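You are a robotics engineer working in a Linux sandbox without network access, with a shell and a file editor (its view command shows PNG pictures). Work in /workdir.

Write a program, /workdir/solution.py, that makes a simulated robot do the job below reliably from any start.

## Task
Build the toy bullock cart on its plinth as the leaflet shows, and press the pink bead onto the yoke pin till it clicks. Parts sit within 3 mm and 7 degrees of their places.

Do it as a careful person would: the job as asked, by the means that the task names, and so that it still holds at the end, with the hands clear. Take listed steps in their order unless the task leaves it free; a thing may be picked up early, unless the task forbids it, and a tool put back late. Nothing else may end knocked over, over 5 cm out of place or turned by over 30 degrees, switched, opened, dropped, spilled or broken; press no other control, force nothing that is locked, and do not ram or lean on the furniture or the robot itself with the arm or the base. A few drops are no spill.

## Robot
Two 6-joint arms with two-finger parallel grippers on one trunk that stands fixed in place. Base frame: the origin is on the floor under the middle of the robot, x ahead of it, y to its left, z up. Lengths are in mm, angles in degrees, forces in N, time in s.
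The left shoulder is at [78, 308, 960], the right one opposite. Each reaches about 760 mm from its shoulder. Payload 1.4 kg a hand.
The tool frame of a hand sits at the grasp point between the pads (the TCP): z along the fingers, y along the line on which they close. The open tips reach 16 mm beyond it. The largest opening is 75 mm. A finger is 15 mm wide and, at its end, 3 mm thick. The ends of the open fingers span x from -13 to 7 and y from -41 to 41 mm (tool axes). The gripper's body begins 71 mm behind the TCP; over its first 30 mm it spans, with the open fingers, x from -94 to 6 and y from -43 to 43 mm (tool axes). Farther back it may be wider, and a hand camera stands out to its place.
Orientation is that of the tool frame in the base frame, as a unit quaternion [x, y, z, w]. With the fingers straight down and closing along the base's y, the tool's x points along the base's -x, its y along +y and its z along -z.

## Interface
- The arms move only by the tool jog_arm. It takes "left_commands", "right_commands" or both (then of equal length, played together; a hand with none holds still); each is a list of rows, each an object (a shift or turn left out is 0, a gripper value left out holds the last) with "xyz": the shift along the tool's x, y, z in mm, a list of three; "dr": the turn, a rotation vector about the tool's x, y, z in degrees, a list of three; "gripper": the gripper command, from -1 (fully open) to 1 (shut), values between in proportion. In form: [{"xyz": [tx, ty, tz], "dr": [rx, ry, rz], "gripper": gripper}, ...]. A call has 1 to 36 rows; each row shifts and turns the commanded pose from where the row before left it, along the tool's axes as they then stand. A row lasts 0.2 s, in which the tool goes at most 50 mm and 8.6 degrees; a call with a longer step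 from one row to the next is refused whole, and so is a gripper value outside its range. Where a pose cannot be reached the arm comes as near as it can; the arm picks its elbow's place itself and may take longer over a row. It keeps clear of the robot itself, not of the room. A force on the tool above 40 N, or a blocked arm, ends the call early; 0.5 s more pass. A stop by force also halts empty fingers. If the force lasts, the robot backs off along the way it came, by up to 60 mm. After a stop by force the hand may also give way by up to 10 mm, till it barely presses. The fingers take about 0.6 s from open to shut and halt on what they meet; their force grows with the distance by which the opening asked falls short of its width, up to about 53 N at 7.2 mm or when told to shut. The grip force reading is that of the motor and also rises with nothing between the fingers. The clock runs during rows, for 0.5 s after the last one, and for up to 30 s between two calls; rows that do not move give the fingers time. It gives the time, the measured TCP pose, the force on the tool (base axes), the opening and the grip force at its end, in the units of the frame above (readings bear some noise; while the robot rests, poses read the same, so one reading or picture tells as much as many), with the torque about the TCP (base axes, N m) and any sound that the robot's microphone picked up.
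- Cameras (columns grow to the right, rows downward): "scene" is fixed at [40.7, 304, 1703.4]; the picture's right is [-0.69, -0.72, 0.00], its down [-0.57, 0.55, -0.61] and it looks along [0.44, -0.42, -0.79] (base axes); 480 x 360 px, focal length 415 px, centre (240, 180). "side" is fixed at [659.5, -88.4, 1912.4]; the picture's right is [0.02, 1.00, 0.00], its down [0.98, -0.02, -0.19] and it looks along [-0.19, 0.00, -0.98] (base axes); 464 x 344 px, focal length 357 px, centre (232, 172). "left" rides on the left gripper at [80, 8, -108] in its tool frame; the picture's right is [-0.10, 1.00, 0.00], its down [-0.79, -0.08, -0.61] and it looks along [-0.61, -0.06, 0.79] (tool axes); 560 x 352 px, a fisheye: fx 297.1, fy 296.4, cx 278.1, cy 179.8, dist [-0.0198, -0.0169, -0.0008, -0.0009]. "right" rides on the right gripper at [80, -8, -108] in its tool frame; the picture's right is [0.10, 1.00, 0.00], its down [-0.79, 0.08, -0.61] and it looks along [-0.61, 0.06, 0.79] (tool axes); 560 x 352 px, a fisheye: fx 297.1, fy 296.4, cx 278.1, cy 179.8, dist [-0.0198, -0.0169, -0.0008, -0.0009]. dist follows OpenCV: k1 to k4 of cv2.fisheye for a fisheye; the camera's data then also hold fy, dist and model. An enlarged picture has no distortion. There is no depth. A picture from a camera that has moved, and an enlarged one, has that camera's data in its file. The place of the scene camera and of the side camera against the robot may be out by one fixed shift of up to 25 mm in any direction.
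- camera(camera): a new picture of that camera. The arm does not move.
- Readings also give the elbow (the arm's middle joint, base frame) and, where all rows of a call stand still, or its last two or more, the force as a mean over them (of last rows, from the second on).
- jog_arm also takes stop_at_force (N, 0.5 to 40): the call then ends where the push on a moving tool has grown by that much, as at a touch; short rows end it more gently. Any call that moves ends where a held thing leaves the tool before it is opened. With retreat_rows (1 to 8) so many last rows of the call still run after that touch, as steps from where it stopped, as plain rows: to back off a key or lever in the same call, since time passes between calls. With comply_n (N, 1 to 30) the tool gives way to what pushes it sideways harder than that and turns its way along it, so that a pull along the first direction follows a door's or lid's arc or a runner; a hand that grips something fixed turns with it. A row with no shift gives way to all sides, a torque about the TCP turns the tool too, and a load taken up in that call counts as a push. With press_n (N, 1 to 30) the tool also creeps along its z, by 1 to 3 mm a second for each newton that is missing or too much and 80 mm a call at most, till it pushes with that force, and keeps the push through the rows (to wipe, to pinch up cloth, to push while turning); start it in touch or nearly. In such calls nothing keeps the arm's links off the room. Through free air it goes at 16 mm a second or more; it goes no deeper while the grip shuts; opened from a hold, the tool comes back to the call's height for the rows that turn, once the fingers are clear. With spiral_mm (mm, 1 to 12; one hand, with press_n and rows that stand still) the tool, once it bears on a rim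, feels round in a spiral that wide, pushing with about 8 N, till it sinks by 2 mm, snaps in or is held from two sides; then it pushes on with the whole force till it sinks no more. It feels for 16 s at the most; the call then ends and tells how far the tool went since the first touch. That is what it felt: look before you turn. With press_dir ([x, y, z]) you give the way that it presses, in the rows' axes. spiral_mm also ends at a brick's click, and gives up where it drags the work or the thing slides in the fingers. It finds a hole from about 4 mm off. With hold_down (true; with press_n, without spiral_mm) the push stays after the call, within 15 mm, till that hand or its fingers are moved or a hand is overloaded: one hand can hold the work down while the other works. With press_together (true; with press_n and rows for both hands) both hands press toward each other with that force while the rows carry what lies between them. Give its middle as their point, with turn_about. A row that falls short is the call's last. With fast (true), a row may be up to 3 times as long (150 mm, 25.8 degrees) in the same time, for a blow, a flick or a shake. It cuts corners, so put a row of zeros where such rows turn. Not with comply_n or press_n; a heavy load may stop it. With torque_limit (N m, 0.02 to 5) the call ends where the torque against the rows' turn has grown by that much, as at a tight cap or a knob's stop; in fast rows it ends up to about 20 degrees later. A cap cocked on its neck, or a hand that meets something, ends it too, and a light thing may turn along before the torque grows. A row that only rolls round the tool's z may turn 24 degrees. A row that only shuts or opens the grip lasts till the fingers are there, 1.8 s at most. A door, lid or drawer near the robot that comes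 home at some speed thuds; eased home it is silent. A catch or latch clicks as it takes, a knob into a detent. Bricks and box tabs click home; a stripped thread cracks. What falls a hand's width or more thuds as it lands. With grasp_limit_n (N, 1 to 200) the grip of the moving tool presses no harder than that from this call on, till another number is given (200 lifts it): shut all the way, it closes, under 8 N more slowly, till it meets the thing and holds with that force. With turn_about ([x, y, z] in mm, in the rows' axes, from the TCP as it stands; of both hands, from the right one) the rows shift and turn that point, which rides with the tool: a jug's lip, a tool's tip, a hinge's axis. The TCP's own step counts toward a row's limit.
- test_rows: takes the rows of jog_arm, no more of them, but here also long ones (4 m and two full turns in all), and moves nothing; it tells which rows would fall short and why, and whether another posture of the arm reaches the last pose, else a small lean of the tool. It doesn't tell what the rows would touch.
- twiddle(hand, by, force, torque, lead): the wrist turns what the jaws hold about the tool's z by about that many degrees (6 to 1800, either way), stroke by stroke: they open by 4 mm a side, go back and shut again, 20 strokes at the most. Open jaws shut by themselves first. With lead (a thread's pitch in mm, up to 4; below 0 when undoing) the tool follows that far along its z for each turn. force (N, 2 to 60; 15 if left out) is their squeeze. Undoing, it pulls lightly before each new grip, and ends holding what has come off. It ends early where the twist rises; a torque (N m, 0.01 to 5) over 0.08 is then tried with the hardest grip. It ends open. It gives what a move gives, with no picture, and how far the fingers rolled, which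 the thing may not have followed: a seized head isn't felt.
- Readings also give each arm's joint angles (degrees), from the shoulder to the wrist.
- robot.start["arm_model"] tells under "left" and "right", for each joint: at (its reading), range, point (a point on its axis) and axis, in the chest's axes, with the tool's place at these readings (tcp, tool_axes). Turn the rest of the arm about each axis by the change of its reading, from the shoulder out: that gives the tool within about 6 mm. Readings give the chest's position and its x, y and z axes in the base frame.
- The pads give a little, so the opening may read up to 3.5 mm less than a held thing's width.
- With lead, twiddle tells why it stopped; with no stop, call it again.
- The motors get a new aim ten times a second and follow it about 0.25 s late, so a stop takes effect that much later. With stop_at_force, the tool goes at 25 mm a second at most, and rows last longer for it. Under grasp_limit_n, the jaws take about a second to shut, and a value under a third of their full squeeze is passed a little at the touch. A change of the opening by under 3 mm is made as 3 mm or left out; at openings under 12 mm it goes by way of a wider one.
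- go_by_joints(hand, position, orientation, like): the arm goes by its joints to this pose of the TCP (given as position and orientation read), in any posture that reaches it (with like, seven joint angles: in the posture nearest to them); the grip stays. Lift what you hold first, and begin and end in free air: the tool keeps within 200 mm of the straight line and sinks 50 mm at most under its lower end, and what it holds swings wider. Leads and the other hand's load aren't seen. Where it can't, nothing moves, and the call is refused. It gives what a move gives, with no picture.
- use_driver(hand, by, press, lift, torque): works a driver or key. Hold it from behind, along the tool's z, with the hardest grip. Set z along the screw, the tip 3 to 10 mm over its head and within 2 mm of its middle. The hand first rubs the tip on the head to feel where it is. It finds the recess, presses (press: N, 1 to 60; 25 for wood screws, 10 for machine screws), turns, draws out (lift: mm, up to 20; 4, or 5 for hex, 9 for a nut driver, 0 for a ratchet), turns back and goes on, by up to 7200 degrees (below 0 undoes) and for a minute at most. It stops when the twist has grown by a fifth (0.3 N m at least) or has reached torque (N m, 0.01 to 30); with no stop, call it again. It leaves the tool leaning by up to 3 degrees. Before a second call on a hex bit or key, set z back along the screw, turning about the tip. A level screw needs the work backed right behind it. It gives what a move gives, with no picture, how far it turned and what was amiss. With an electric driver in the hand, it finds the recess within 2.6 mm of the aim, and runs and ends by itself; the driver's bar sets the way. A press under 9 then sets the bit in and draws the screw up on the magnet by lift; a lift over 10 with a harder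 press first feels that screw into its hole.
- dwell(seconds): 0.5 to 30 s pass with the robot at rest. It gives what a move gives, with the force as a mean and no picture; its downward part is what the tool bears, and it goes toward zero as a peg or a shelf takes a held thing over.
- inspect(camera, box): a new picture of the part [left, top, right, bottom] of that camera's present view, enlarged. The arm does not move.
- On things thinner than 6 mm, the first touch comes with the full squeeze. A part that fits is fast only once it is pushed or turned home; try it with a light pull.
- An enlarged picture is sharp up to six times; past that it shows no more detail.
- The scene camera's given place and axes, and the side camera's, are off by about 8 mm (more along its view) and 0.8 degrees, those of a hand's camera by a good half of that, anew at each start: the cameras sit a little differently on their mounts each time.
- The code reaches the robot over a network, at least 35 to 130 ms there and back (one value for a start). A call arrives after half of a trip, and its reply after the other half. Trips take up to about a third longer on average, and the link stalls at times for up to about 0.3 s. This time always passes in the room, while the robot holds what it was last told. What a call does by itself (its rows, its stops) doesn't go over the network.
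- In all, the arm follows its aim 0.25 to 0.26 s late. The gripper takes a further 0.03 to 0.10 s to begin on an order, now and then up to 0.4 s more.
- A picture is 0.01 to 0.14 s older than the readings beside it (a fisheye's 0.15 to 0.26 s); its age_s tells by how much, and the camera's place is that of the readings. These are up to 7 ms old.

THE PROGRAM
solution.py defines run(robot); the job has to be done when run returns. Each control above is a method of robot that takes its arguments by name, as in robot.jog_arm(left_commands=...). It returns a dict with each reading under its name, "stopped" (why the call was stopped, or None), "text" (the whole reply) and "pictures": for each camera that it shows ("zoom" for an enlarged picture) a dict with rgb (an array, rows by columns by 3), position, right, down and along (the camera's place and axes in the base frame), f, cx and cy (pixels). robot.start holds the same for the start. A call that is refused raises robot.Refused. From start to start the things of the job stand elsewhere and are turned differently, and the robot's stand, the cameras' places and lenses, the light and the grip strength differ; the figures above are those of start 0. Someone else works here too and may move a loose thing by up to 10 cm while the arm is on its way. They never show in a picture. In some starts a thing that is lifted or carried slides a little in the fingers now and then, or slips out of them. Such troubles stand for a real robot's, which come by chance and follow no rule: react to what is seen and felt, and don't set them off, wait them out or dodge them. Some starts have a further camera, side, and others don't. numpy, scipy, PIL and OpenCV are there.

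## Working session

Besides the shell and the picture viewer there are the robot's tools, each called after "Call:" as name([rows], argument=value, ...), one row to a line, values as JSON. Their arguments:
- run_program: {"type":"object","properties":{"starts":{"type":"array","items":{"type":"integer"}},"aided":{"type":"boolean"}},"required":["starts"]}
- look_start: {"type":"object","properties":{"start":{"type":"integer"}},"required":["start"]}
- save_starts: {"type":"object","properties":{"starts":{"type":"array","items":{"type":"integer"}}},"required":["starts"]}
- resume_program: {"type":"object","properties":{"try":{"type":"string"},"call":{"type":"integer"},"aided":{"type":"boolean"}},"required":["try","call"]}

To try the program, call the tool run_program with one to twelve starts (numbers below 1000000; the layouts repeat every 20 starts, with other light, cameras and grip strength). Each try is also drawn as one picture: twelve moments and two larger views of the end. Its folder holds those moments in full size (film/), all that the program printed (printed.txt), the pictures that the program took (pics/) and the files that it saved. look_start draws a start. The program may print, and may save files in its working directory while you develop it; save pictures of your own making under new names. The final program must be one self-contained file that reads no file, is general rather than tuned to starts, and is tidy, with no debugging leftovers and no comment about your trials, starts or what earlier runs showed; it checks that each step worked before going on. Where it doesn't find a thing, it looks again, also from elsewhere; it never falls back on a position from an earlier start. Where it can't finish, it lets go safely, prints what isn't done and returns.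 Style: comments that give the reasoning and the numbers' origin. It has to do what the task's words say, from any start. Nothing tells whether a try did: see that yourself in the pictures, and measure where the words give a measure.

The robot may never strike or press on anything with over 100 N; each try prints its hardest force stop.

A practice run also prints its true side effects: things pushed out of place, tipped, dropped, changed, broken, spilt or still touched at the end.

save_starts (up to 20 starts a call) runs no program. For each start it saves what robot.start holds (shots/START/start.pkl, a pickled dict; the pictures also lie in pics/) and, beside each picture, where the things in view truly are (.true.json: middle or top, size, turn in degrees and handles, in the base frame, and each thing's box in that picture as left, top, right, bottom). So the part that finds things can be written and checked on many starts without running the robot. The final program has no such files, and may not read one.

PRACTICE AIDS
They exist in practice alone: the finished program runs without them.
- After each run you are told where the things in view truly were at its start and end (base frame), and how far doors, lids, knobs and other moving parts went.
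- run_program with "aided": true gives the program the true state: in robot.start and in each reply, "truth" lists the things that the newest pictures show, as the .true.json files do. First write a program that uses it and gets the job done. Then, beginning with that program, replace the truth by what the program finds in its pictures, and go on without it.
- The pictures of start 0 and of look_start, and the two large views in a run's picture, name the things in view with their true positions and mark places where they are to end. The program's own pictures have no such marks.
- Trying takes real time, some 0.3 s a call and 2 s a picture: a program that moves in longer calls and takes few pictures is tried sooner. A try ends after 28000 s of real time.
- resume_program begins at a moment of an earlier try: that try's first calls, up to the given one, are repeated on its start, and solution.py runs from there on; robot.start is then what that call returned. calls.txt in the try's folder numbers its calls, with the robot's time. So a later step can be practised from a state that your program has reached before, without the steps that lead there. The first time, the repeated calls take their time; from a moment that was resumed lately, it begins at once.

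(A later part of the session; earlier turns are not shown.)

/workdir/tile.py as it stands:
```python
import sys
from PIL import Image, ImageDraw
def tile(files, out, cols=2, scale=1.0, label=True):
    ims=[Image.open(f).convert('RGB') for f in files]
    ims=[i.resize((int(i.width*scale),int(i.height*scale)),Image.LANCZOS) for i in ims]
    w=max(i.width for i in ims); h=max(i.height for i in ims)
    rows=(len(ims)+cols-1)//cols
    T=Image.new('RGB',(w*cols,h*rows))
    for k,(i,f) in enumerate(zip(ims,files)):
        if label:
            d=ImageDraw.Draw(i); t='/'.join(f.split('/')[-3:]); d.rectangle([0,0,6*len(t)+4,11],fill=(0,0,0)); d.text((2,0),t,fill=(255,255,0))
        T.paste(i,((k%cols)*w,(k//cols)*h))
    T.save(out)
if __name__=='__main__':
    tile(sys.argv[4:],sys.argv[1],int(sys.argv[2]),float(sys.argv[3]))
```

View /workdir/v/a.png

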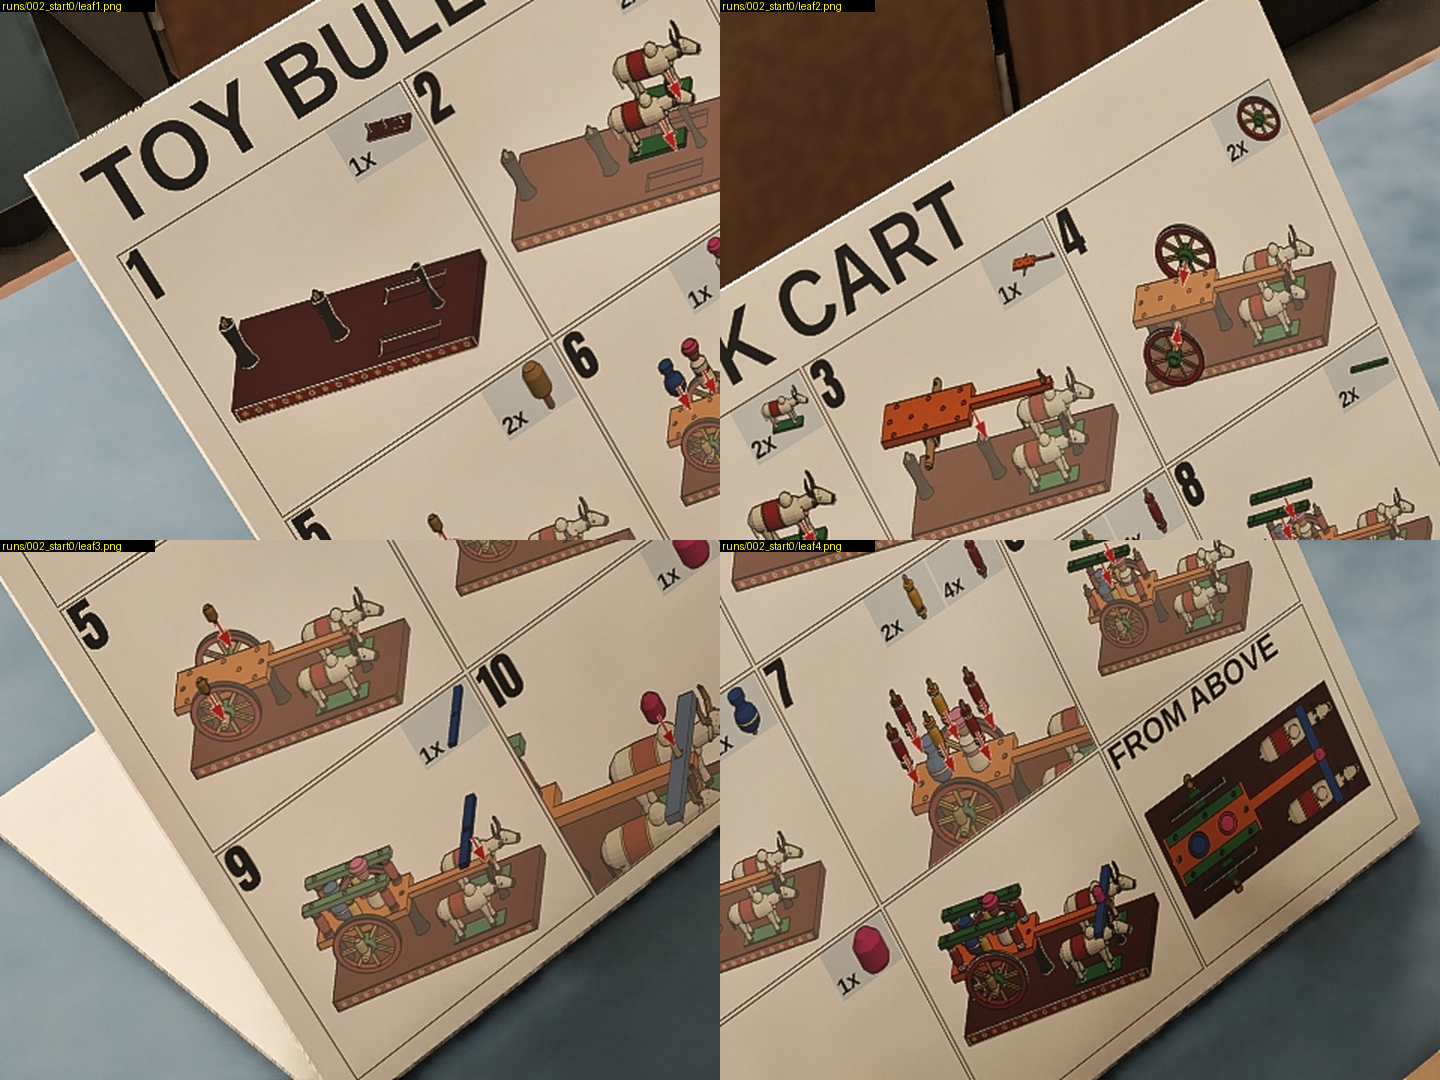

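View /workdir/v/b.png

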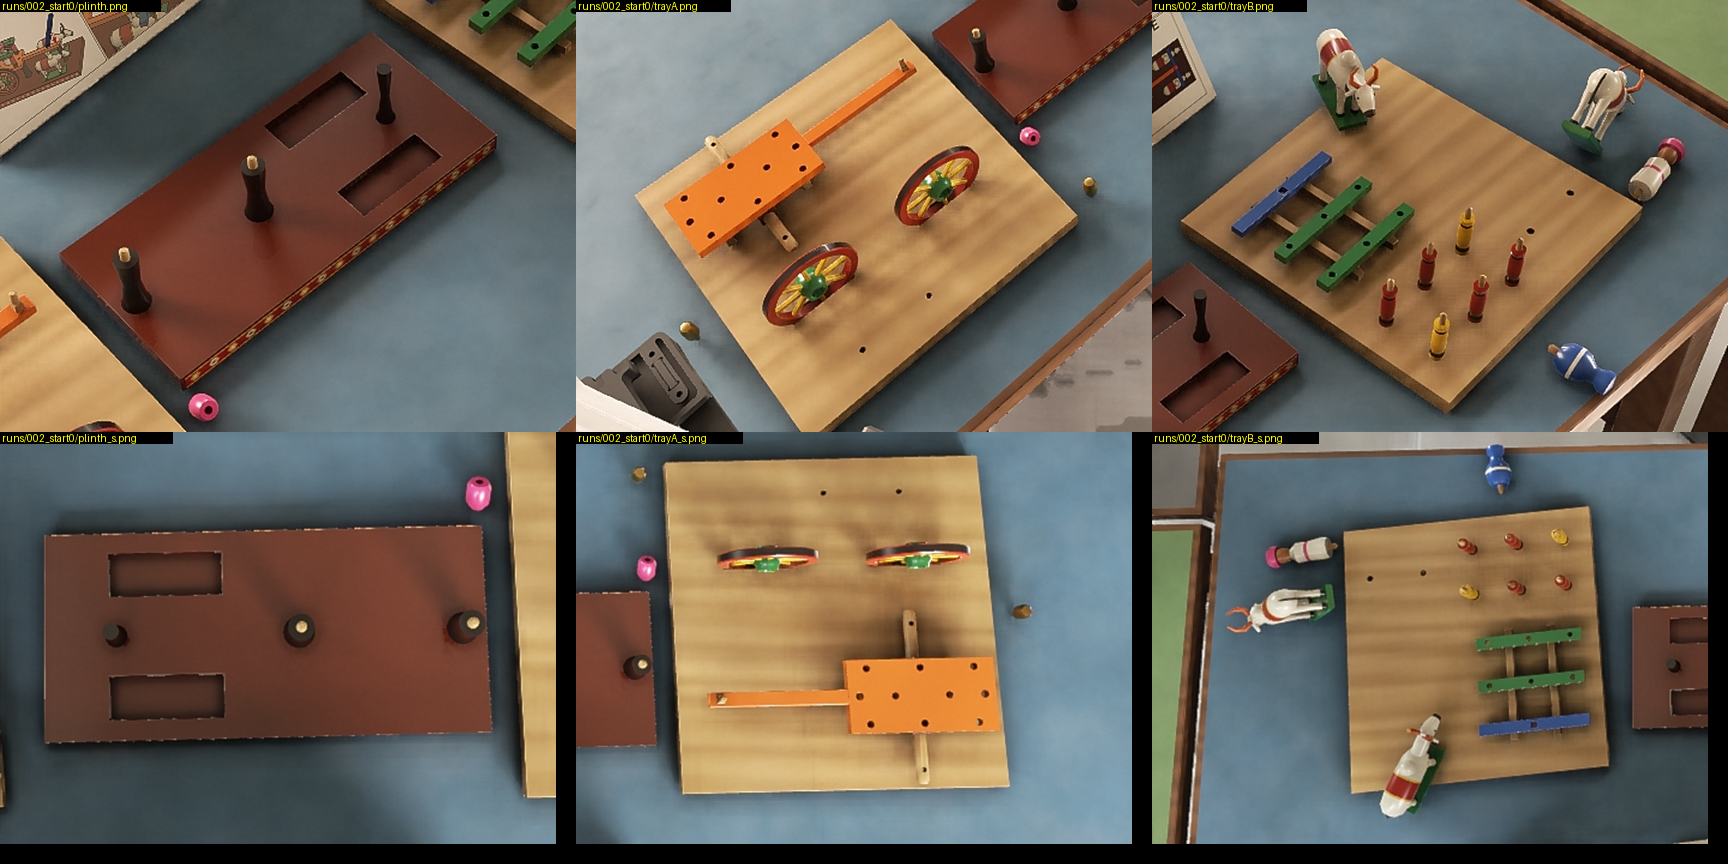

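```bash
cd /workdir; python3 tile.py v/a.png 4 1.0 $(for i in 0 1 2 3 4 5 6 7 8 9 10 11; do echo shots/$i/pics/000_scene.png; done); python3 tile.py v/b.png 4 1.0 $(for i in 12 13 14 15 16 17 18 19; do echo shots/$i/pics/000_scene.png; done); python3 - <<'EOF'
import json,glob
for s in range(20):
    T={}
    for c in ['scene','side','left','right']:
        d=json.load(open(f'shots/{s}/pics/000_{c}.true.json'))
        for t in d['things']:
            T[(t['name'],tuple(t['centre']))]=t
    print('start',s, len(T))
    for k in sorted(T):
        t=T[k]
        if 'stake' in t['name']: continue
        print('   ',t['name'],t['centre'],t['size'],t['yaw'],t['tilt'],t['foot_top_z'], {a:b for a,b in t.items() if a not in ('name','centre','size','yaw','tilt','foot_top_z','box')} or '')
    if s>5: break
EOF
```

```text
start 0 16
    brass linchpin [416.0, 55.0, 755.0] [12.0, 12.0, 30.0] 15.0 2 [740.0, 771.0] 
    brass linchpin [542.0, 373.0, 755.0] [12.0, 12.0, 30.0] 55.0 2 [740.0, 771.0] 
    cart bed [610.0, 218.0, 782.0] [234.0, 142.0, 42.0] -90.0 0 [761.0, 803.0] 
    cart plinth [581.0, -77.0, 777.0] [276.0, 128.0, 75.0] -90.0 0 [740.0, 815.0] 
    cart side rail [550.0, -324.0, 768.0] [112.0, 12.0, 8.0] -85.0 0 [764.0, 772.0] 
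    cart side rail [595.0, -320.0, 768.0] [112.0, 12.0, 8.0] -85.0 0 [764.0, 772.0] 
    cart wheel [495.0, 156.0, 785.0] [83.0, 83.0, 20.0] -90.0 90 [743.0, 828.0] 
    cart wheel [495.0, 281.0, 785.0] [83.0, 83.0, 20.0] -90.0 90 [743.0, 828.0] 
    toy milk churn [359.0, -366.0, 753.0] [28.0, 28.0, 56.0] -55.0 97 [732.0, 773.0] 
    wooden bullock [675.0, -431.0, 798.0] [108.0, 28.0, 85.0] 155.0 0 [756.0, 841.0] 
start 1 16
    brass linchpin [442.0, 191.0, 761.0] [12.0, 12.0, 30.0] -15.0 5 [746.0, 777.0] 
    brass linchpin [537.0, 113.0, 755.0] [12.0, 12.0, 30.0] -44.0 2 [740.0, 771.0] 
    cart bed [603.0, 295.0, 782.0] [234.0, 142.0, 42.0] -86.0 0 [761.0, 803.0] 
    cart plinth [547.0, -51.0, 777.0] [276.0, 128.0, 75.0] -168.0 0 [740.0, 815.0] 
    cart side rail [550.0, -269.0, 768.0] [112.0, 12.0, 8.0] -85.0 0 [764.0, 772.0] 
    cart side rail [594.0, -266.0, 768.0] [112.0, 12.0, 8.0] -85.0 0 [764.0, 772.0] 
    cart wheel [484.0, 350.0, 785.0] [83.0, 83.0, 20.0] -86.0 90 [743.0, 828.0] 
    cart wheel [492.0, 226.0, 785.0] [83.0, 83.0, 20.0] -86.0 90 [743.0, 828.0] 
    toy milk churn [349.0, -358.0, 752.0] [28.0, 28.0, 56.0] 55.0 99 [731.0, 773.0] 
    wooden bullock [702.0, -401.0, 798.0] [108.0, 28.0, 85.0] -39.0 0 [756.0, 841.0] 
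start 2 16
    brass linchpin [386.0, 473.0, 755.0] [12.0, 12.0, 30.0] -66.0 2 [740.0, 771.0] 
    brass linchpin [490.0, 464.0, 755.0] [12.0, 12.0, 30.0] -10.0 2 [740.0, 771.0] 
    cart bed [560.0, 318.0, 782.0] [234.0, 142.0, 42.0] -90.0 0 [761.0, 803.0] 
    cart plinth [533.0, 16.0, 777.0] [276.0, 128.0, 75.0] -88.0 0 [740.0, 815.0] 
    cart side rail [502.0, -240.0, 768.0] [112.0, 12.0, 8.0] -93.0 0 [764.0, 772.0] 
    cart side rail [547.0, -242.0, 768.0] [112.0, 12.0, 8.0] -93.0 0 [764.0, 772.0] 
    cart wheel [445.0, 256.0, 785.0] [83.0, 83.0, 20.0] -90.0 90 [743.0, 828.0] 
    cart wheel [445.0, 381.0, 785.0] [83.0, 83.0, 20.0] -90.0 90 [743.0, 828.0] 
    toy milk churn [449.0, -499.0, 753.0] [28.0, 28.0, 56.0] -2.0 97 [732.0, 773.0] 
    wooden bullock [595.0, -436.0, 798.0] [108.0, 28.0, 85.0] -140.0 0 [756.0, 841.0] 
start 3 16
    brass linchpin [469.0, 56.0, 755.0] [12.0, 12.0, 30.0] -153.0 2 [740.0, 771.0] 
    brass linchpin [503.0, 370.0, 755.0] [12.0, 12.0, 30.0] -48.0 2 [740.0, 771.0] 
    cart bed [610.0, 218.0, 782.0] [234.0, 142.0, 42.0] -90.0 0 [761.0, 803.0] 
    cart plinth [536.0, -126.0, 777.0] [276.0, 128.0, 75.0] 179.0 0 [740.0, 815.0] 
    cart side rail [503.0, -316.0, 768.0] [112.0, 12.0, 8.0] -91.0 0 [764.0, 772.0] 
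    cart side rail [548.0, -317.0, 768.0] [112.0, 12.0, 8.0] -91.0 0 [764.0, 772.0] 
    cart wheel [495.0, 156.0, 785.0] [83.0, 83.0, 20.0] -90.0 90 [743.0, 828.0] 
    cart wheel [495.0, 281.0, 785.0] [83.0, 83.0, 20.0] -90.0 90 [743.0, 828.0] 
    toy milk churn [695.0, -544.0, 768.0] [28.0, 28.0, 56.0] 173.0 0 [740.0, 796.0] 
    wooden bullock [642.0, -453.0, 798.0] [108.0, 28.0, 85.0] -12.0 0 [756.0, 841.0] 
start 4 16
    brass linchpin [377.0, 110.0, 746.0] [12.0, 12.0, 30.0] 78.0 90 [738.0, 753.0] 
    brass linchpin [421.0, 424.0, 746.0] [12.0, 12.0, 30.0] 171.0 90 [738.0, 753.0] 
    cart bed [612.0, 268.0, 782.0] [234.0, 142.0, 42.0] -90.0 0 [761.0, 803.0] 
    cart plinth [588.0, -34.0, 777.0] [276.0, 128.0, 75.0] -94.0 0 [740.0, 815.0] 
    cart side rail [542.0, -274.0, 768.0] [112.0, 12.0, 8.0] -91.0 0 [764.0, 772.0] 
    cart side rail [587.0, -275.0, 768.0] [112.0, 12.0, 8.0] -91.0 0 [764.0, 772.0] 
    cart wheel [497.0, 206.0, 785.0] [83.0, 83.0, 20.0] -90.0 90 [743.0, 828.0] 
    cart wheel [497.0, 331.0, 785.0] [83.0, 83.0, 20.0] -90.0 90 [743.0, 828.0] 
    toy milk churn [455.0, -385.0, 775.0] [28.0, 28.0, 56.0] 89.0 0 [747.0, 803.0] 
    wooden bullock [631.0, -539.0, 753.0] [108.0, 28.0, 85.0] -7.0 90 [739.0, 768.0] 
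start 5 16
    brass linchpin [445.0, 373.0, 755.0] [12.0, 12.0, 30.0] 97.0 2 [740.0, 771.0] 
    brass linchpin [529.0, 416.0, 755.0] [12.0, 12.0, 30.0] -170.0 2 [740.0, 771.0] 
    cart bed [669.0, 259.0, 782.0] [234.0, 142.0, 42.0] -89.0 0 [761.0, 803.0] 
    cart plinth [569.0, -23.0, 777.0] [276.0, 128.0, 75.0] -173.0 0 [740.0, 815.0] 
    cart side rail [567.0, -242.0, 768.0] [112.0, 12.0, 8.0] -77.0 0 [764.0, 772.0] 
    cart side rail [610.0, -232.0, 768.0] [112.0, 12.0, 8.0] -77.0 0 [764.0, 772.0] 
    cart wheel [553.0, 320.0, 785.0] [83.0, 83.0, 20.0] -89.0 90 [743.0, 828.0] 
    cart wheel [555.0, 195.0, 785.0] [83.0, 83.0, 20.0] -89.0 90 [743.0, 828.0] 
    toy milk churn [604.0, -495.0, 768.0] [28.0, 28.0, 56.0] -3.0 0 [740.0, 796.0] 
    wooden bullock [639.0, -353.0, 798.0] [108.0, 28.0, 85.0] 37.0 0 [756.0, 841.0] 
start 6 16
    brass linchpin [396.0, 226.0, 755.0] [12.0, 12.0, 30.0] 1.0 2 [740.0, 771.0] 
    brass linchpin [529.0, 372.0, 746.0] [12.0, 12.0, 30.0] 3.0 90 [738.0, 753.0] 
    cart bed [616.0, 215.0, 782.0] [234.0, 142.0, 42.0] -88.0 0 [761.0, 803.0] 
    cart plinth [483.0, -84.0, 777.0] [276.0, 128.0, 75.0] 38.0 0 [740.0, 815.0] 
    cart side rail [558.0, -317.0, 768.0] [112.0, 12.0, 8.0] -94.0 0 [764.0, 772.0] 
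    cart side rail [603.0, -320.0, 768.0] [112.0, 12.0, 8.0] -94.0 0 [764.0, 772.0] 
    cart wheel [499.0, 274.0, 785.0] [83.0, 83.0, 20.0] -88.0 90 [743.0, 828.0] 
    cart wheel [503.0, 149.0, 785.0] [83.0, 83.0, 20.0] -88.0 90 [743.0, 828.0] 
    toy milk churn [362.0, -357.0, 753.0] [28.0, 28.0, 56.0] -96.0 97 [732.0, 773.0] 
    wooden bullock [760.0, -540.0, 753.0] [108.0, 28.0, 85.0] 63.0 90 [739.0, 768.0] 
```

View /workdir/v/a.png

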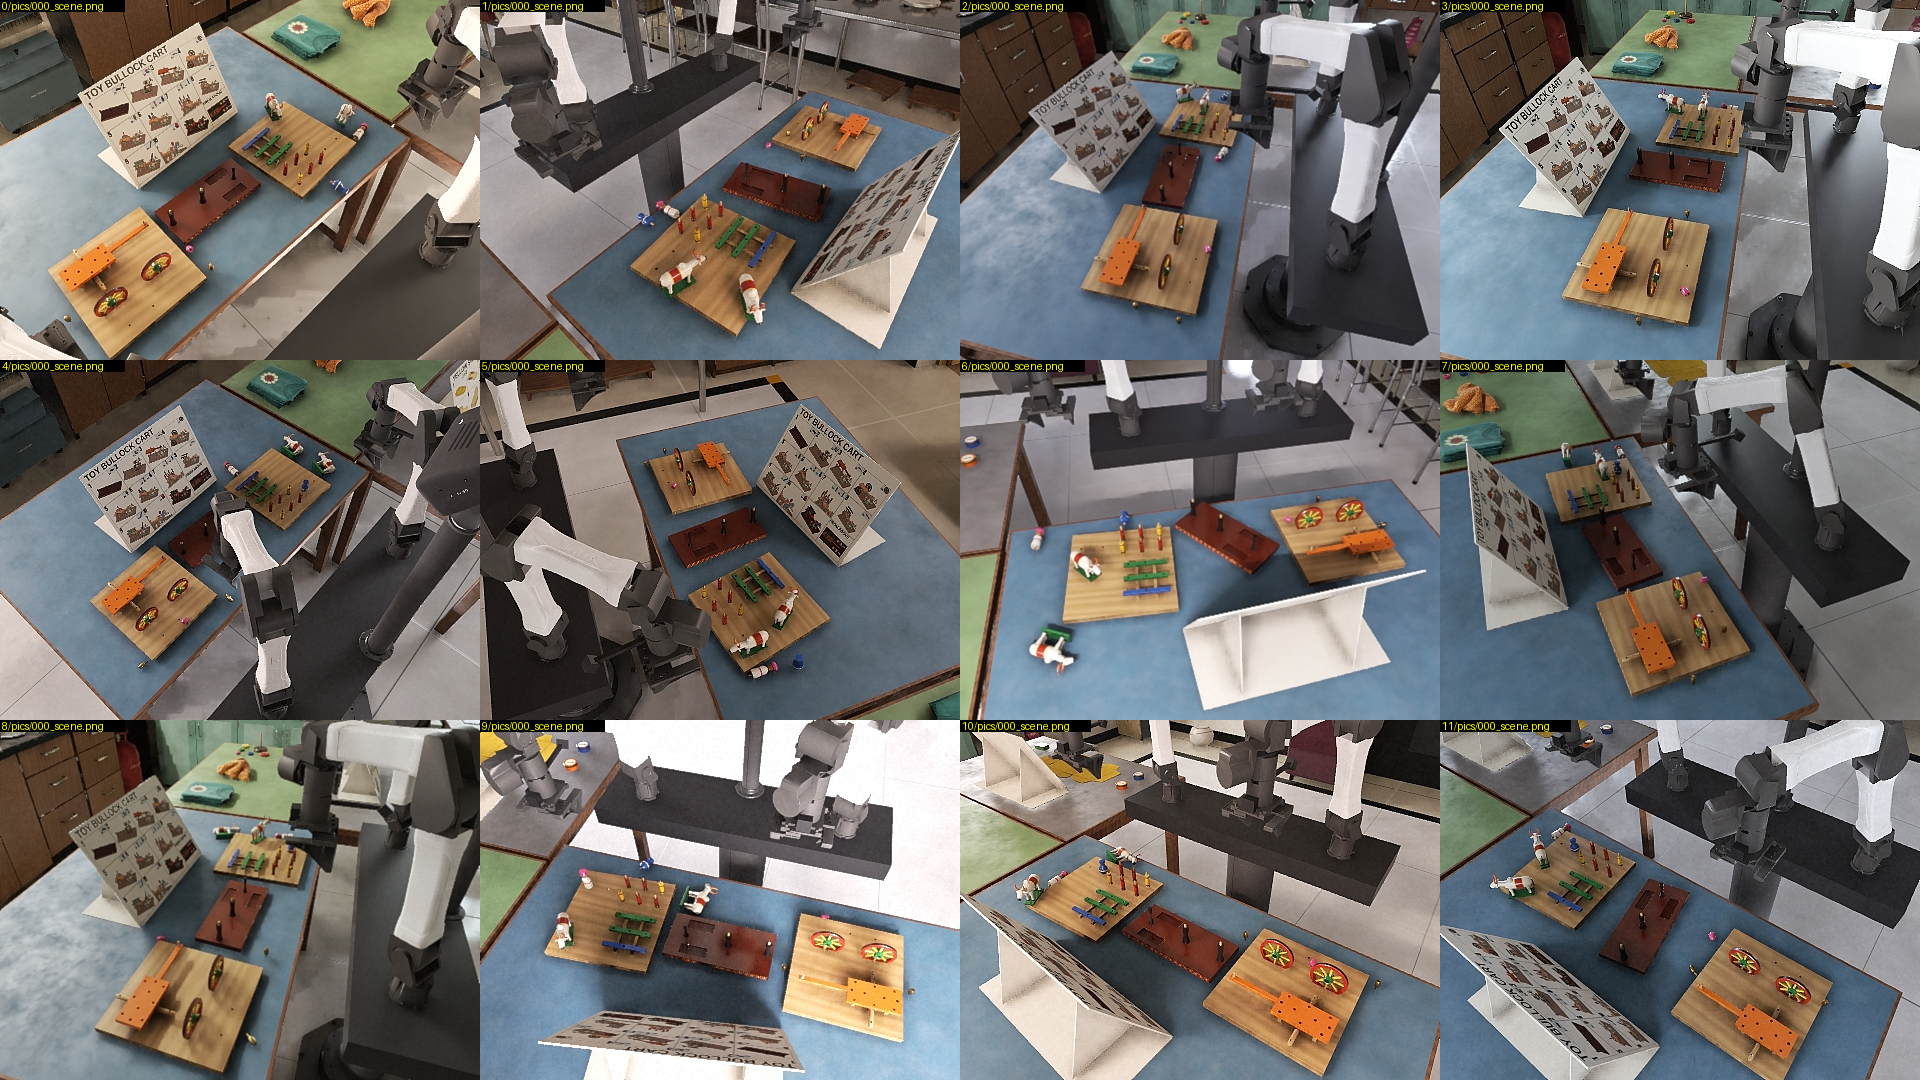

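View /workdir/v/b.png

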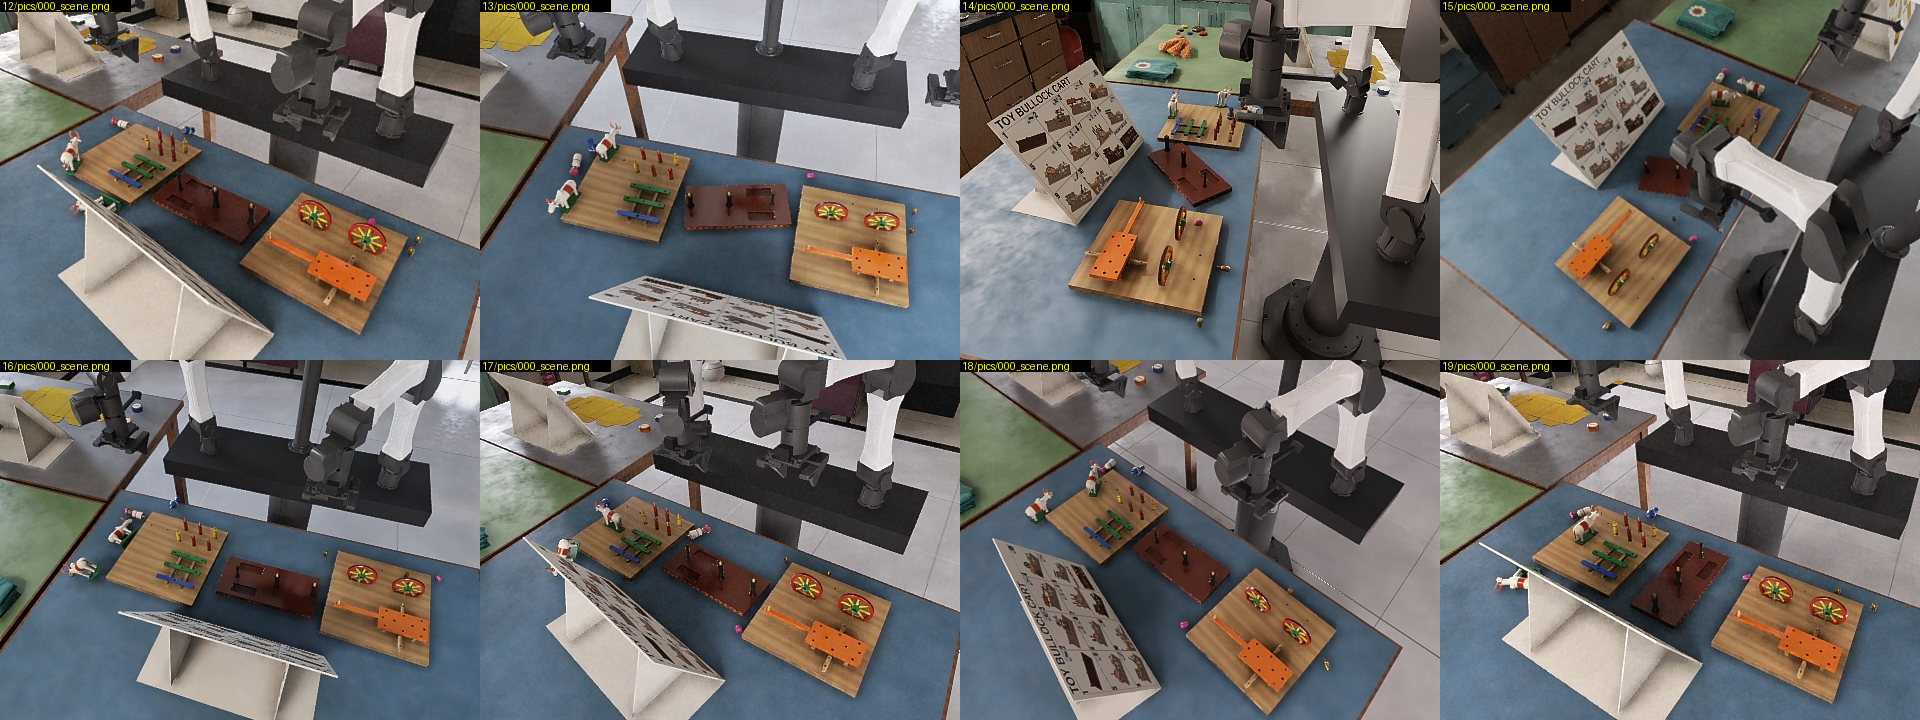

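```bash
cd /workdir; python3 - <<'EOF'
import json,glob,pickle
for s in range(20):
    T={}
    for c in ['scene','side','left','right']:
        try: d=json.load(open(f'shots/{s}/pics/000_{c}.true.json'))
        except: continue
        for t in d['things']:
            T[(t['name'],tuple(t['centre']))]=t
    st=pickle.load(open(f'shots/{s}/start.pkl','rb'))
    out=[]
    for k in sorted(T):
        t=T[k]
        if 'stake' in t['name'] or 'wheel' in t['name']: continue
        out.append('%s %s y%d t%d'%(t['name'].split()[-1],','.join('%d'%x for x in t['centre']),t['yaw'],t['tilt']))
    print(s,len(T),'; '.join(out))
    p=st['pictures']
    print('     ',{c:(p[c]['rgb'].shape[:2],round(p[c]['f'])) for c in p}, p['scene']['position'], p['side']['position'] if 'side' in p else None, st['chest position'])
EOF
```

```text
0 16 linchpin 416,55,755 y15 t2; linchpin 542,373,755 y55 t2; bed 610,218,782 y-90 t0; plinth 581,-77,777 y-90 t0; rail 550,-324,768 y-85 t0; rail 595,-320,768 y-85 t0; churn 359,-366,753 y-55 t97; bullock 675,-431,798 y155 t0
      {'scene': ((360, 480), 415), 'right': ((352, 560), 297), 'left': ((352, 560), 297), 'side': ((344, 464), 357)} [  40.7  304.  1703.4] [ 659.5  -88.4 1912.4] [-0.1, 0.0, 960.0]
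1 16 linchpin 442,191,761 y-15 t5; linchpin 537,113,755 y-44 t2; bed 603,295,782 y-86 t0; plinth 547,-51,777 y-168 t0; rail 550,-269,768 y-85 t0; rail 594,-266,768 y-85 t0; churn 349,-358,752 y55 t99; bullock 702,-401,798 y-39 t0
      {'scene': ((360, 480), 353), 'right': ((352, 560), 297), 'left': ((352, 560), 297), 'side': ((344, 464), 473)} [ 866.5 -713.7 1431.7] [  48.8  239.7 2101.5] [-0.1, -0.1, 960.2]
2 16 linchpin 386,473,755 y-66 t2; linchpin 490,464,755 y-10 t2; bed 560,318,782 y-90 t0; plinth 533,16,777 y-88 t0; rail 502,-240,768 y-93 t0; rail 547,-242,768 y-93 t0; churn 449,-499,753 y-2 t97; bullock 595,-436,798 y-140 t0
      {'scene': ((360, 480), 313), 'right': ((352, 560), 297), 'left': ((352, 560), 297), 'side': ((344, 464), 320)} [ 290.3  731.8 1483.8] [ 110.3  131.3 1802.1] [-0.0, 0.3, 960.1]
3 16 linchpin 469,56,755 y-153 t2; linchpin 503,370,755 y-48 t2; bed 610,218,782 y-90 t0; plinth 536,-126,777 y179 t0; rail 503,-316,768 y-91 t0; rail 548,-317,768 y-91 t0; churn 695,-544,768 y173 t0; bullock 642,-453,798 y-12 t0
      {'scene': ((360, 480), 351), 'right': ((352, 560), 297), 'left': ((352, 560), 297), 'side': ((344, 464), 473)} [ 335.8  681.7 1464. ] [-116.1  812.2 2238.9] [-0.1, 0.0, 960.0]
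4 16 linchpin 377,110,746 y78 t90; linchpin 421,424,746 y171 t90; bed 612,268,782 y-90 t0; plinth 588,-34,777 y-94 t0; rail 542,-274,768 y-91 t0; rail 587,-275,768 y-91 t0; churn 455,-385,775 y89 t0; bullock 631,-539,753 y-7 t90
      {'scene': ((360, 480), 440), 'right': ((352, 560), 297), 'left': ((352, 560), 297), 'side': ((344, 464), 473)} [ -37.3  529.2 1972.3] [ 8.0000e-01 -2.9600e+01  2.1538e+03] [-0.1, -0.0, 960.0]
5 16 linchpin 445,373,755 y97 t2; linchpin 529,416,755 y-170 t2; bed 669,259,782 y-89 t0; plinth 569,-23,777 y-173 t0; rail 567,-242,768 y-77 t0; rail 610,-232,768 y-77 t0; churn 604,-495,768 y-3 t0; bullock 639,-353,798 y37 t0
      {'scene': ((360, 480), 477), 'right': ((352, 560), 297), 'left': ((352, 560), 297), 'side': ((344, 464), 376)} [ 224.8 -904.4 1869.7] [ 276.6  226.  1829.5] [-0.1, -0.0, 960.0]
6 16 linchpin 396,226,755 y1 t2; linchpin 529,372,746 y3 t90; bed 616,215,782 y-88 t0; plinth 483,-84,777 y38 t0; rail 558,-317,768 y-94 t0; rail 603,-320,768 y-94 t0; churn 362,-357,753 y-96 t97; bullock 760,-540,753 y63 t90
      {'scene': ((360, 480), 414), 'right': ((352, 560), 297), 'left': ((352, 560), 297), 'side': ((344, 464), 316)} [1265.9 -313.9 1589.7] [ 259.2  102.6 1879.8] [0.1, -0.0, 960.0]
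7 16 linchpin 385,380,760 y90 t0; linchpin 505,472,755 y-149 t2; bed 560,318,782 y-90 t0; plinth 521,11,777 y95 t0; rail 503,-230,768 y-91 t0; rail 548,-232,768 y-91 t0; churn 415,-341,775 y89 t0; bullock 465,-368,798 y-89 t0
      {'scene': ((360, 480), 486), 'right': ((352, 560), 297), 'left': ((352, 560), 297), 'side': ((344, 464), 437)} [ 762.8  985.5 1687.3] [  62.9  697.6 1419.7] [-0.1, -0.2, 960.1]
8 16 linchpin 335,407,746 y52 t90; linchpin 358,173,755 y12 t2; bed 565,352,782 y-93 t0; plinth 481,38,777 y-92 t0; rail 470,-215,768 y-90 t0; rail 515,-215,768 y-90 t0; churn 386,-328,775 y90 t0; bullock 648,-417,753 y-152 t90
      {'scene': ((360, 480), 372), 'right': ((352, 560), 297), 'left': ((352, 560), 297), 'side': ((344, 464), 296)} [ 254.   811.7 1429.4] [ 219.8  311.9 1823.1] [0.0, -0.0, 959.8]
9 16 linchpin 462,517,755 y-62 t2; linchpin 481,214,755 y8 t2; bed 510,368,782 y-90 t0; plinth 455,43,777 y-89 t0; rail 448,-193,768 y-86 t0; rail 493,-190,768 y-86 t0; churn 251,-246,753 y-83 t98; bullock 555,-338,798 y28 t0
      {'scene': ((360, 480), 394), 'right': ((352, 560), 297), 'left': ((352, 560), 297), 'side': ((344, 464), 307)} [ 955.1  190.3 1654.8] [ 149.2  247.4 1781.8] [0.1, 0.1, 960.0]
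10 16 linchpin 373,522,755 y48 t2; linchpin 409,205,755 y-153 t2; bed 560,368,782 y-90 t0; plinth 510,71,777 y-91 t0; rail 502,-171,768 y-88 t0; rail 547,-169,768 y-88 t0; churn 421,-287,775 y92 t0; bullock 634,-352,798 y29 t0
      {'scene': ((360, 480), 390), 'right': ((352, 560), 297), 'left': ((352, 560), 297), 'side': ((344, 464), 473)} [1053.6  515.4 1483.5] [   6.8  162.1 2134.1] [-0.1, 0.1, 960.1]
11 16 linchpin 428,372,760 y-45 t3; linchpin 525,80,746 y-24 t90; bed 569,238,782 y-90 t0; plinth 480,-100,777 y-169 t0; rail 475,-322,768 y-86 t0; rail 520,-318,768 y-86 t0; churn 399,-441,775 y94 t0; bullock 622,-449,798 y-41 t0
      {'scene': ((360, 480), 394), 'right': ((352, 560), 297), 'left': ((352, 560), 297), 'side': ((344, 464), 384)} [ 921.1  317.9 1612.3] [ 210.8  -59.9 1816.3] [0.1, 0.0, 960.1]
12 16 linchpin 304,470,755 y117 t2; linchpin 348,467,755 y-8 t2; bed 510,318,782 y-90 t0; plinth 473,11,777 y-89 t0; rail 445,-222,768 y-90 t0; rail 490,-222,768 y-90 t0; churn 239,-261,752 y-30 t116; bullock 647,-212,753 y-89 t90
      {'scene': ((360, 480), 399), 'right': ((352, 560), 297), 'left': ((352, 560), 297), 'side': ((344, 464), 398)} [1034.4  506.7 1427.7] [ 195.    51.  1848.4] [0.2, 0.0, 960.1]
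13 16 linchpin 423,474,755 y-148 t2; linchpin 484,464,755 y-116 t2; bed 610,318,782 y-90 t0; plinth 510,15,777 y105 t0; rail 523,-224,768 y-91 t0; rail 568,-224,768 y-91 t0; churn 420,-440,768 y107 t0; bullock 626,-421,798 y-6 t0
      {'scene': ((360, 480), 395), 'right': ((352, 560), 297), 'left': ((352, 560), 297), 'side': ((344, 464), 362)} [1072.6  119.7 1661.2] [ 147.7   77.8 1797.6] [0.1, -0.2, 960.0]
14 16 linchpin 382,327,746 y84 t90; linchpin 405,470,755 y-43 t2; bed 612,314,782 y-90 t0; plinth 542,5,777 y135 t0; rail 545,-222,768 y-90 t0; rail 590,-222,768 y-90 t0; churn 460,-335,775 y90 t0; bullock 675,-335,798 y-88 t0
      {'scene': ((360, 480), 342), 'right': ((352, 560), 297), 'left': ((352, 560), 297), 'side': ((344, 464), 446)} [ 350.1  805.3 1372.9] [ 161.5  160.5 2174.8] [-0.0, -0.1, 960.1]
15 16 linchpin 481,547,746 y170 t90; linchpin 492,206,755 y-23 t2; bed 619,376,782 y-95 t0; plinth 544,66,777 y-158 t0; rail 533,-165,768 y-88 t0; rail 578,-164,768 y-88 t0; churn 451,-280,775 y92 t0; bullock 581,-279,798 y-155 t0
      {'scene': ((360, 480), 339), 'right': ((352, 560), 297), 'left': ((352, 560), 297), 'side': ((344, 464), 473)} [ 237.7  548.4 1721.5] [  -3.5   -9.3 2143.4] [0.1, 0.1, 960.0]
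16 16 linchpin 325,159,755 y113 t2; linchpin 339,393,760 y87 t0; bed 511,323,782 y-93 t0; plinth 480,20,777 y-90 t0; rail 464,-228,768 y-93 t0; rail 509,-231,768 y-93 t0; churn 253,-366,753 y61 t98; bullock 603,-502,779 y-82 t52
      {'scene': ((360, 480), 369), 'right': ((352, 560), 297), 'left': ((352, 560), 297), 'side': ((344, 464), 473)} [1071.   114.2 1652.9] [-305.2  954.5 2195.3] [0.0, 0.0, 960.0]
17 16 linchpin 299,282,755 y-95 t0; linchpin 309,163,755 y-172 t2; bed 510,318,782 y-90 t0; plinth 457,21,777 y-94 t0; rail 447,-231,768 y-93 t0; rail 492,-233,768 y-93 t0; churn 370,-485,753 y155 t97; bullock 649,-362,779 y2 t52
      {'scene': ((360, 480), 377), 'right': ((352, 560), 297), 'left': ((352, 560), 297), 'side': ((344, 464), 403)} [1037.8  435.4 1513.9] [  33.6 -749.6 1454.3] [0.0, -0.1, 960.0]
18 16 linchpin 402,362,760 y-71 t2; linchpin 501,539,746 y144 t90; bed 610,372,782 y-93 t0; plinth 520,62,777 y-89 t0; rail 545,-172,768 y-90 t0; rail 590,-172,768 y-90 t0; churn 350,-304,752 y-90 t99; bullock 672,-392,782 y-174 t0
      {'scene': ((360, 480), 378), 'right': ((352, 560), 297), 'left': ((352, 560), 297), 'side': ((344, 464), 323)} [ 930.3  505.7 1695.5] [ 215.1  220.  1842.9] [-0.1, 0.0, 960.0]
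19 16 linchpin 397,335,755 y13 t2; linchpin 404,422,755 y-150 t2; bed 610,268,782 y-90 t0; plinth 549,-22,777 y178 t0; rail 548,-222,768 y-91 t0; rail 593,-223,768 y-91 t0; churn 348,-249,752 y126 t100; bullock 767,-397,753 y-72 t90
      {'scene': ((360, 480), 405), 'right': ((352, 560), 297), 'left': ((352, 560), 297), 'side': ((344, 464), 473)} [1188.   342.9 1539.7] [  49.9   75.5 2148.8] [-0.0, 0.1, 959.9]
```

```bash
cd /workdir
cat > kin0.py <<'EOF'
import numpy as np
from scipy.spatial.transform import Rotation as Rot
def pose(r,h):
    T=np.eye(4); T[:3,:3]=Rot.from_quat(r[h+'_orientation']).as_matrix(); T[:3,3]=r[h+'_position']; return T
def rows_between(A,B,step=35,ang=6.5):
    rv=Rot.from_matrix(A[:3,:3].T@B[:3,:3]).as_rotvec(); d=B[:3,3]-A[:3,3]
    n=int(max(1,np.ceil(np.linalg.norm(d)/step),np.ceil(np.degrees(np.linalg.norm(rv))/ang)))
    R=A[:3,:3]; out=[]
    for i in range(n):
        out.append({'xyz':(R.T@d/n).tolist(),'dr':np.degrees(rv/n).tolist()}); R=R@Rot.from_rotvec(rv/n).as_matrix()
    return out
EOF
cat > solution.py <<'EOF'
import numpy as np, sys, os, time
sys.path.insert(0,'/workdir')
def run(robot):
    print(os.getcwd(), os.cpu_count())
    from kin0 import pose, rows_between
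    np.set_printoptions(precision=2,suppress=True)
    r=robot.start
    def j(rows,**k):
        t=time.time()
        r=robot.jog_arm(right_commands=rows,**k)
        print(len(rows),rows[0],'->',r['t'],r['right_position'],r['right_orientation'],r['right_ft_force'],r['right_joint angles'],r['right_grip_width'],list(r['pictures']),'%.1fs'%(time.time()-t))
        return r
    r=j([{'xyz':[0,0,0]}])
    print(r['text']); print(r.keys())
    r=j([{'xyz':[-40,0,0]}]*4)
    for i in range(3): r=j([{'xyz':[0,0,0]}])
    r=j([{'xyz':[0,20,0]}]*4)
    for i in range(6): r=j([{'xyz':[0,-1,0]}])
    for i in range(6): r=j([{'xyz':[0,0,1]}])
    for i in range(6): r=j([{'xyz':[0,0,-1]}])
    for i in range(6): r=j([{'xyz':[-1,0,0]}])
    for i in range(6): r=j([{'xyz':[1,0,0]}])
    t=time.time()
    r=robot.test_rows(right_commands=[{'xyz':[-400,0,0]}]); print(r['text'],time.time()-t)
    t=time.time()
    r=robot.camera(camera='right'); print(r['text'],time.time()-t, [x['name'] for x in r['truth']['things']] if isinstance(r['truth'],dict) else r['truth'])
EOF
```

```text
(no output)
```

Call:
run_program(starts=[0], aided=true)

```text
start 0: the program ran to its end; ended at 29 s after 38 calls; force stops 0; side effects: none; picture: runs/003_start0/film.png
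truly, at the start (base frame, mm): cart plinth middle [581.0, -77.0, 777.0], turned -90.0 degrees; brass linchpin middle [542.0, 373.0, 755.0], turned 55.0 degrees; cart side rail middle [550.0, -324.0, 768.0], turned -85.0 degrees; cart wheel middle [495.0, 156.0, 785.0], turned -90.0 degrees; cart wheel middle [495.0, 281.0, 785.0], turned -90.0 degrees; brass linchpin middle [416.0, 55.0, 755.0], turned 15.0 degrees; cart side rail middle [595.0, -320.0, 768.0], turned -85.0 degrees; red cart stake middle [446.0, -341.0, 777.0], turned 95.0 degrees; wooden bullock middle [675.0, -431.0, 798.0], turned 155.0 degrees; yellow cart stake middle [442.0, -291.0, 777.0], turned 95.0 degrees; red cart stake middle [450.0, -391.0, 777.0], turned 95.0 degrees; red cart stake middle [492.0, -287.0, 777.0], turned 95.0 degrees; cart bed middle [610.0, 218.0, 782.0], turned -90.0 degrees; yellow cart stake middle [500.0, -386.0, 777.0], turned 95.0 degrees; red cart stake middle [496.0, -337.0, 777.0], turned 95.0 degrees; toy milk churn middle [359.0, -366.0, 753.0], turned -55.0 degrees
truly, at the end (base frame, mm): cart plinth middle [581.0, -77.0, 777.0], turned -90.0 degrees; brass linchpin middle [542.0, 373.0, 755.0], turned 55.0 degrees; cart side rail middle [550.0, -324.0, 768.0], turned -85.0 degrees; cart wheel middle [495.0, 156.0, 785.0], turned -90.0 degrees; cart wheel middle [495.0, 281.0, 785.0], turned -90.0 degrees; brass linchpin middle [416.0, 55.0, 755.0], turned 15.0 degrees; cart side rail middle [595.0, -320.0, 768.0], turned -85.0 degrees; red cart stake middle [446.0, -341.0, 777.0], turned 95.0 degrees; wooden bullock middle [675.0, -431.0, 798.0], turned 155.0 degrees; yellow cart stake middle [442.0, -291.0, 777.0], turned 95.0 degrees; red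 cart stake middle [450.0, -391.0, 777.0], turned 95.0 degrees; red cart stake middle [492.0, -287.0, 777.0], turned 95.0 degrees; cart bed middle [610.0, 218.0, 782.0], turned -90.0 degrees; yellow cart stake middle [500.0, -386.0, 777.0], turned 95.0 degrees; red cart stake middle [496.0, -337.0, 777.0], turned 95.0 degrees; toy milk churn middle [359.0, -366.0, 753.0], turned -55.0 degrees
ll short: row 1 (row 1: joint 4 at its end (1 is at the shoulder); short by 367.0 mm and 0.0 degrees; no clear posture reaches the last pose from here) 0.19706249237060547
taken 1.9022700786590576 [{'name': 'cart plinth', 'centre': [581.0, -77.0, 777.0], 'size': [276.0, 128.0, 75.0], 'yaw': -90.0, 'tilt': 0, 'foot_top_z': [740.0, 815.0]}, {'name': 'brass linchpin', 'centre': [542.0, 373.0, 755.0], 'size': [12.0, 12.0, 30.0], 'yaw': 55.0, 'tilt': 2, 'foot_top_z': [740.0, 771.0]}, {'name': 'cart side rail', 'centre': [550.0, -324.0, 768.0], 'size': [112.0, 12.0, 8.0], 'yaw': -85.0, 'tilt': 0, 'foot_top_z': [764.0, 772.0]}, {'name': 'cart wheel', 'centre': [495.0, 156.0, 785.0], 'size': [83.0, 83.0, 20.0], 'yaw': -90.0, 'tilt': 90, 'foot_top_z': [743.0, 828.0]}, {'name': 'cart wheel', 'centre': [495.0, 281.0, 785.0], 'size': [83.0, 83.0, 20.0], 'yaw': -90.0, 'tilt': 90, 'foot_top_z': [743.0, 828.0]}, {'name': 'brass linchpin', 'centre': [416.0, 55.0, 755.0], 'size': [12.0, 12.0, 30.0], 'yaw': 15.0, 'tilt': 2, 'foot_top_z': [740.0, 771.0]}, {'name': 'cart side rail', 'centre': [595.0, -320.0, 768.0], 'size': [112.0, 12.0, 8.0], 'yaw': -85.0, 'tilt': 0, 'foot_top_z': [764.0, 772.0]}, {'name': 'red cart stake', 'centre': [446.0, -341.0, 777.0], 'size': [12.0, 12.0, 61.0], 'yaw': 95.0, 'tilt': 0, 'foot_top_z': [747.0, 808.0]}, {'name': 'wooden bullock', 'centre': [675.0, -431.0, 798.0], 'size':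 [108.0, 28.0, 85.0], 'yaw': 155.0, 'tilt': 0, 'foot_top_z': [756.0, 841.0]}, {'name': 'yellow cart stake', 'centre': [442.0, -291.0, 777.0], 'size': [12.0, 12.0, 61.0], 'yaw': 95.0, 'tilt': 0, 'foot_top_z': [747.0, 808.0]}, {'name': 'red cart stake', 'centre': [450.0, -391.0, 777.0], 'size': [12.0, 12.0, 61.0], 'yaw': 95.0, 'tilt': 0, 'foot_top_z': [747.0, 808.0]}, {'name': 'red cart stake', 'centre': [492.0, -287.0, 777.0], 'size': [12.0, 12.0, 61.0], 'yaw': 95.0, 'tilt': 0, 'foot_top_z': [747.0, 808.0]}, {'name': 'cart bed', 'centre': [610.0, 218.0, 782.0], 'size': [234.0, 142.0, 42.0], 'yaw': -90.0, 'tilt': 0, 'foot_top_z': [761.0, 803.0]}, {'name': 'yellow cart stake', 'centre': [500.0, -386.0, 777.0], 'size': [12.0, 12.0, 61.0], 'yaw': 95.0, 'tilt': 0, 'foot_top_z': [747.0, 808.0]}, {'name': 'red cart stake', 'centre': [496.0, -337.0, 777.0], 'size': [12.0, 12.0, 61.0], 'yaw': 95.0, 'tilt': 0, 'foot_top_z': [747.0, 808.0]}, {'name': 'toy milk churn', 'centre': [359.0, -366.0, 753.0], 'size': [28.0, 28.0, 56.0], 'yaw': -55.0, 'tilt': 97, 'foot_top_z': [732.0, 773.0]}]
```

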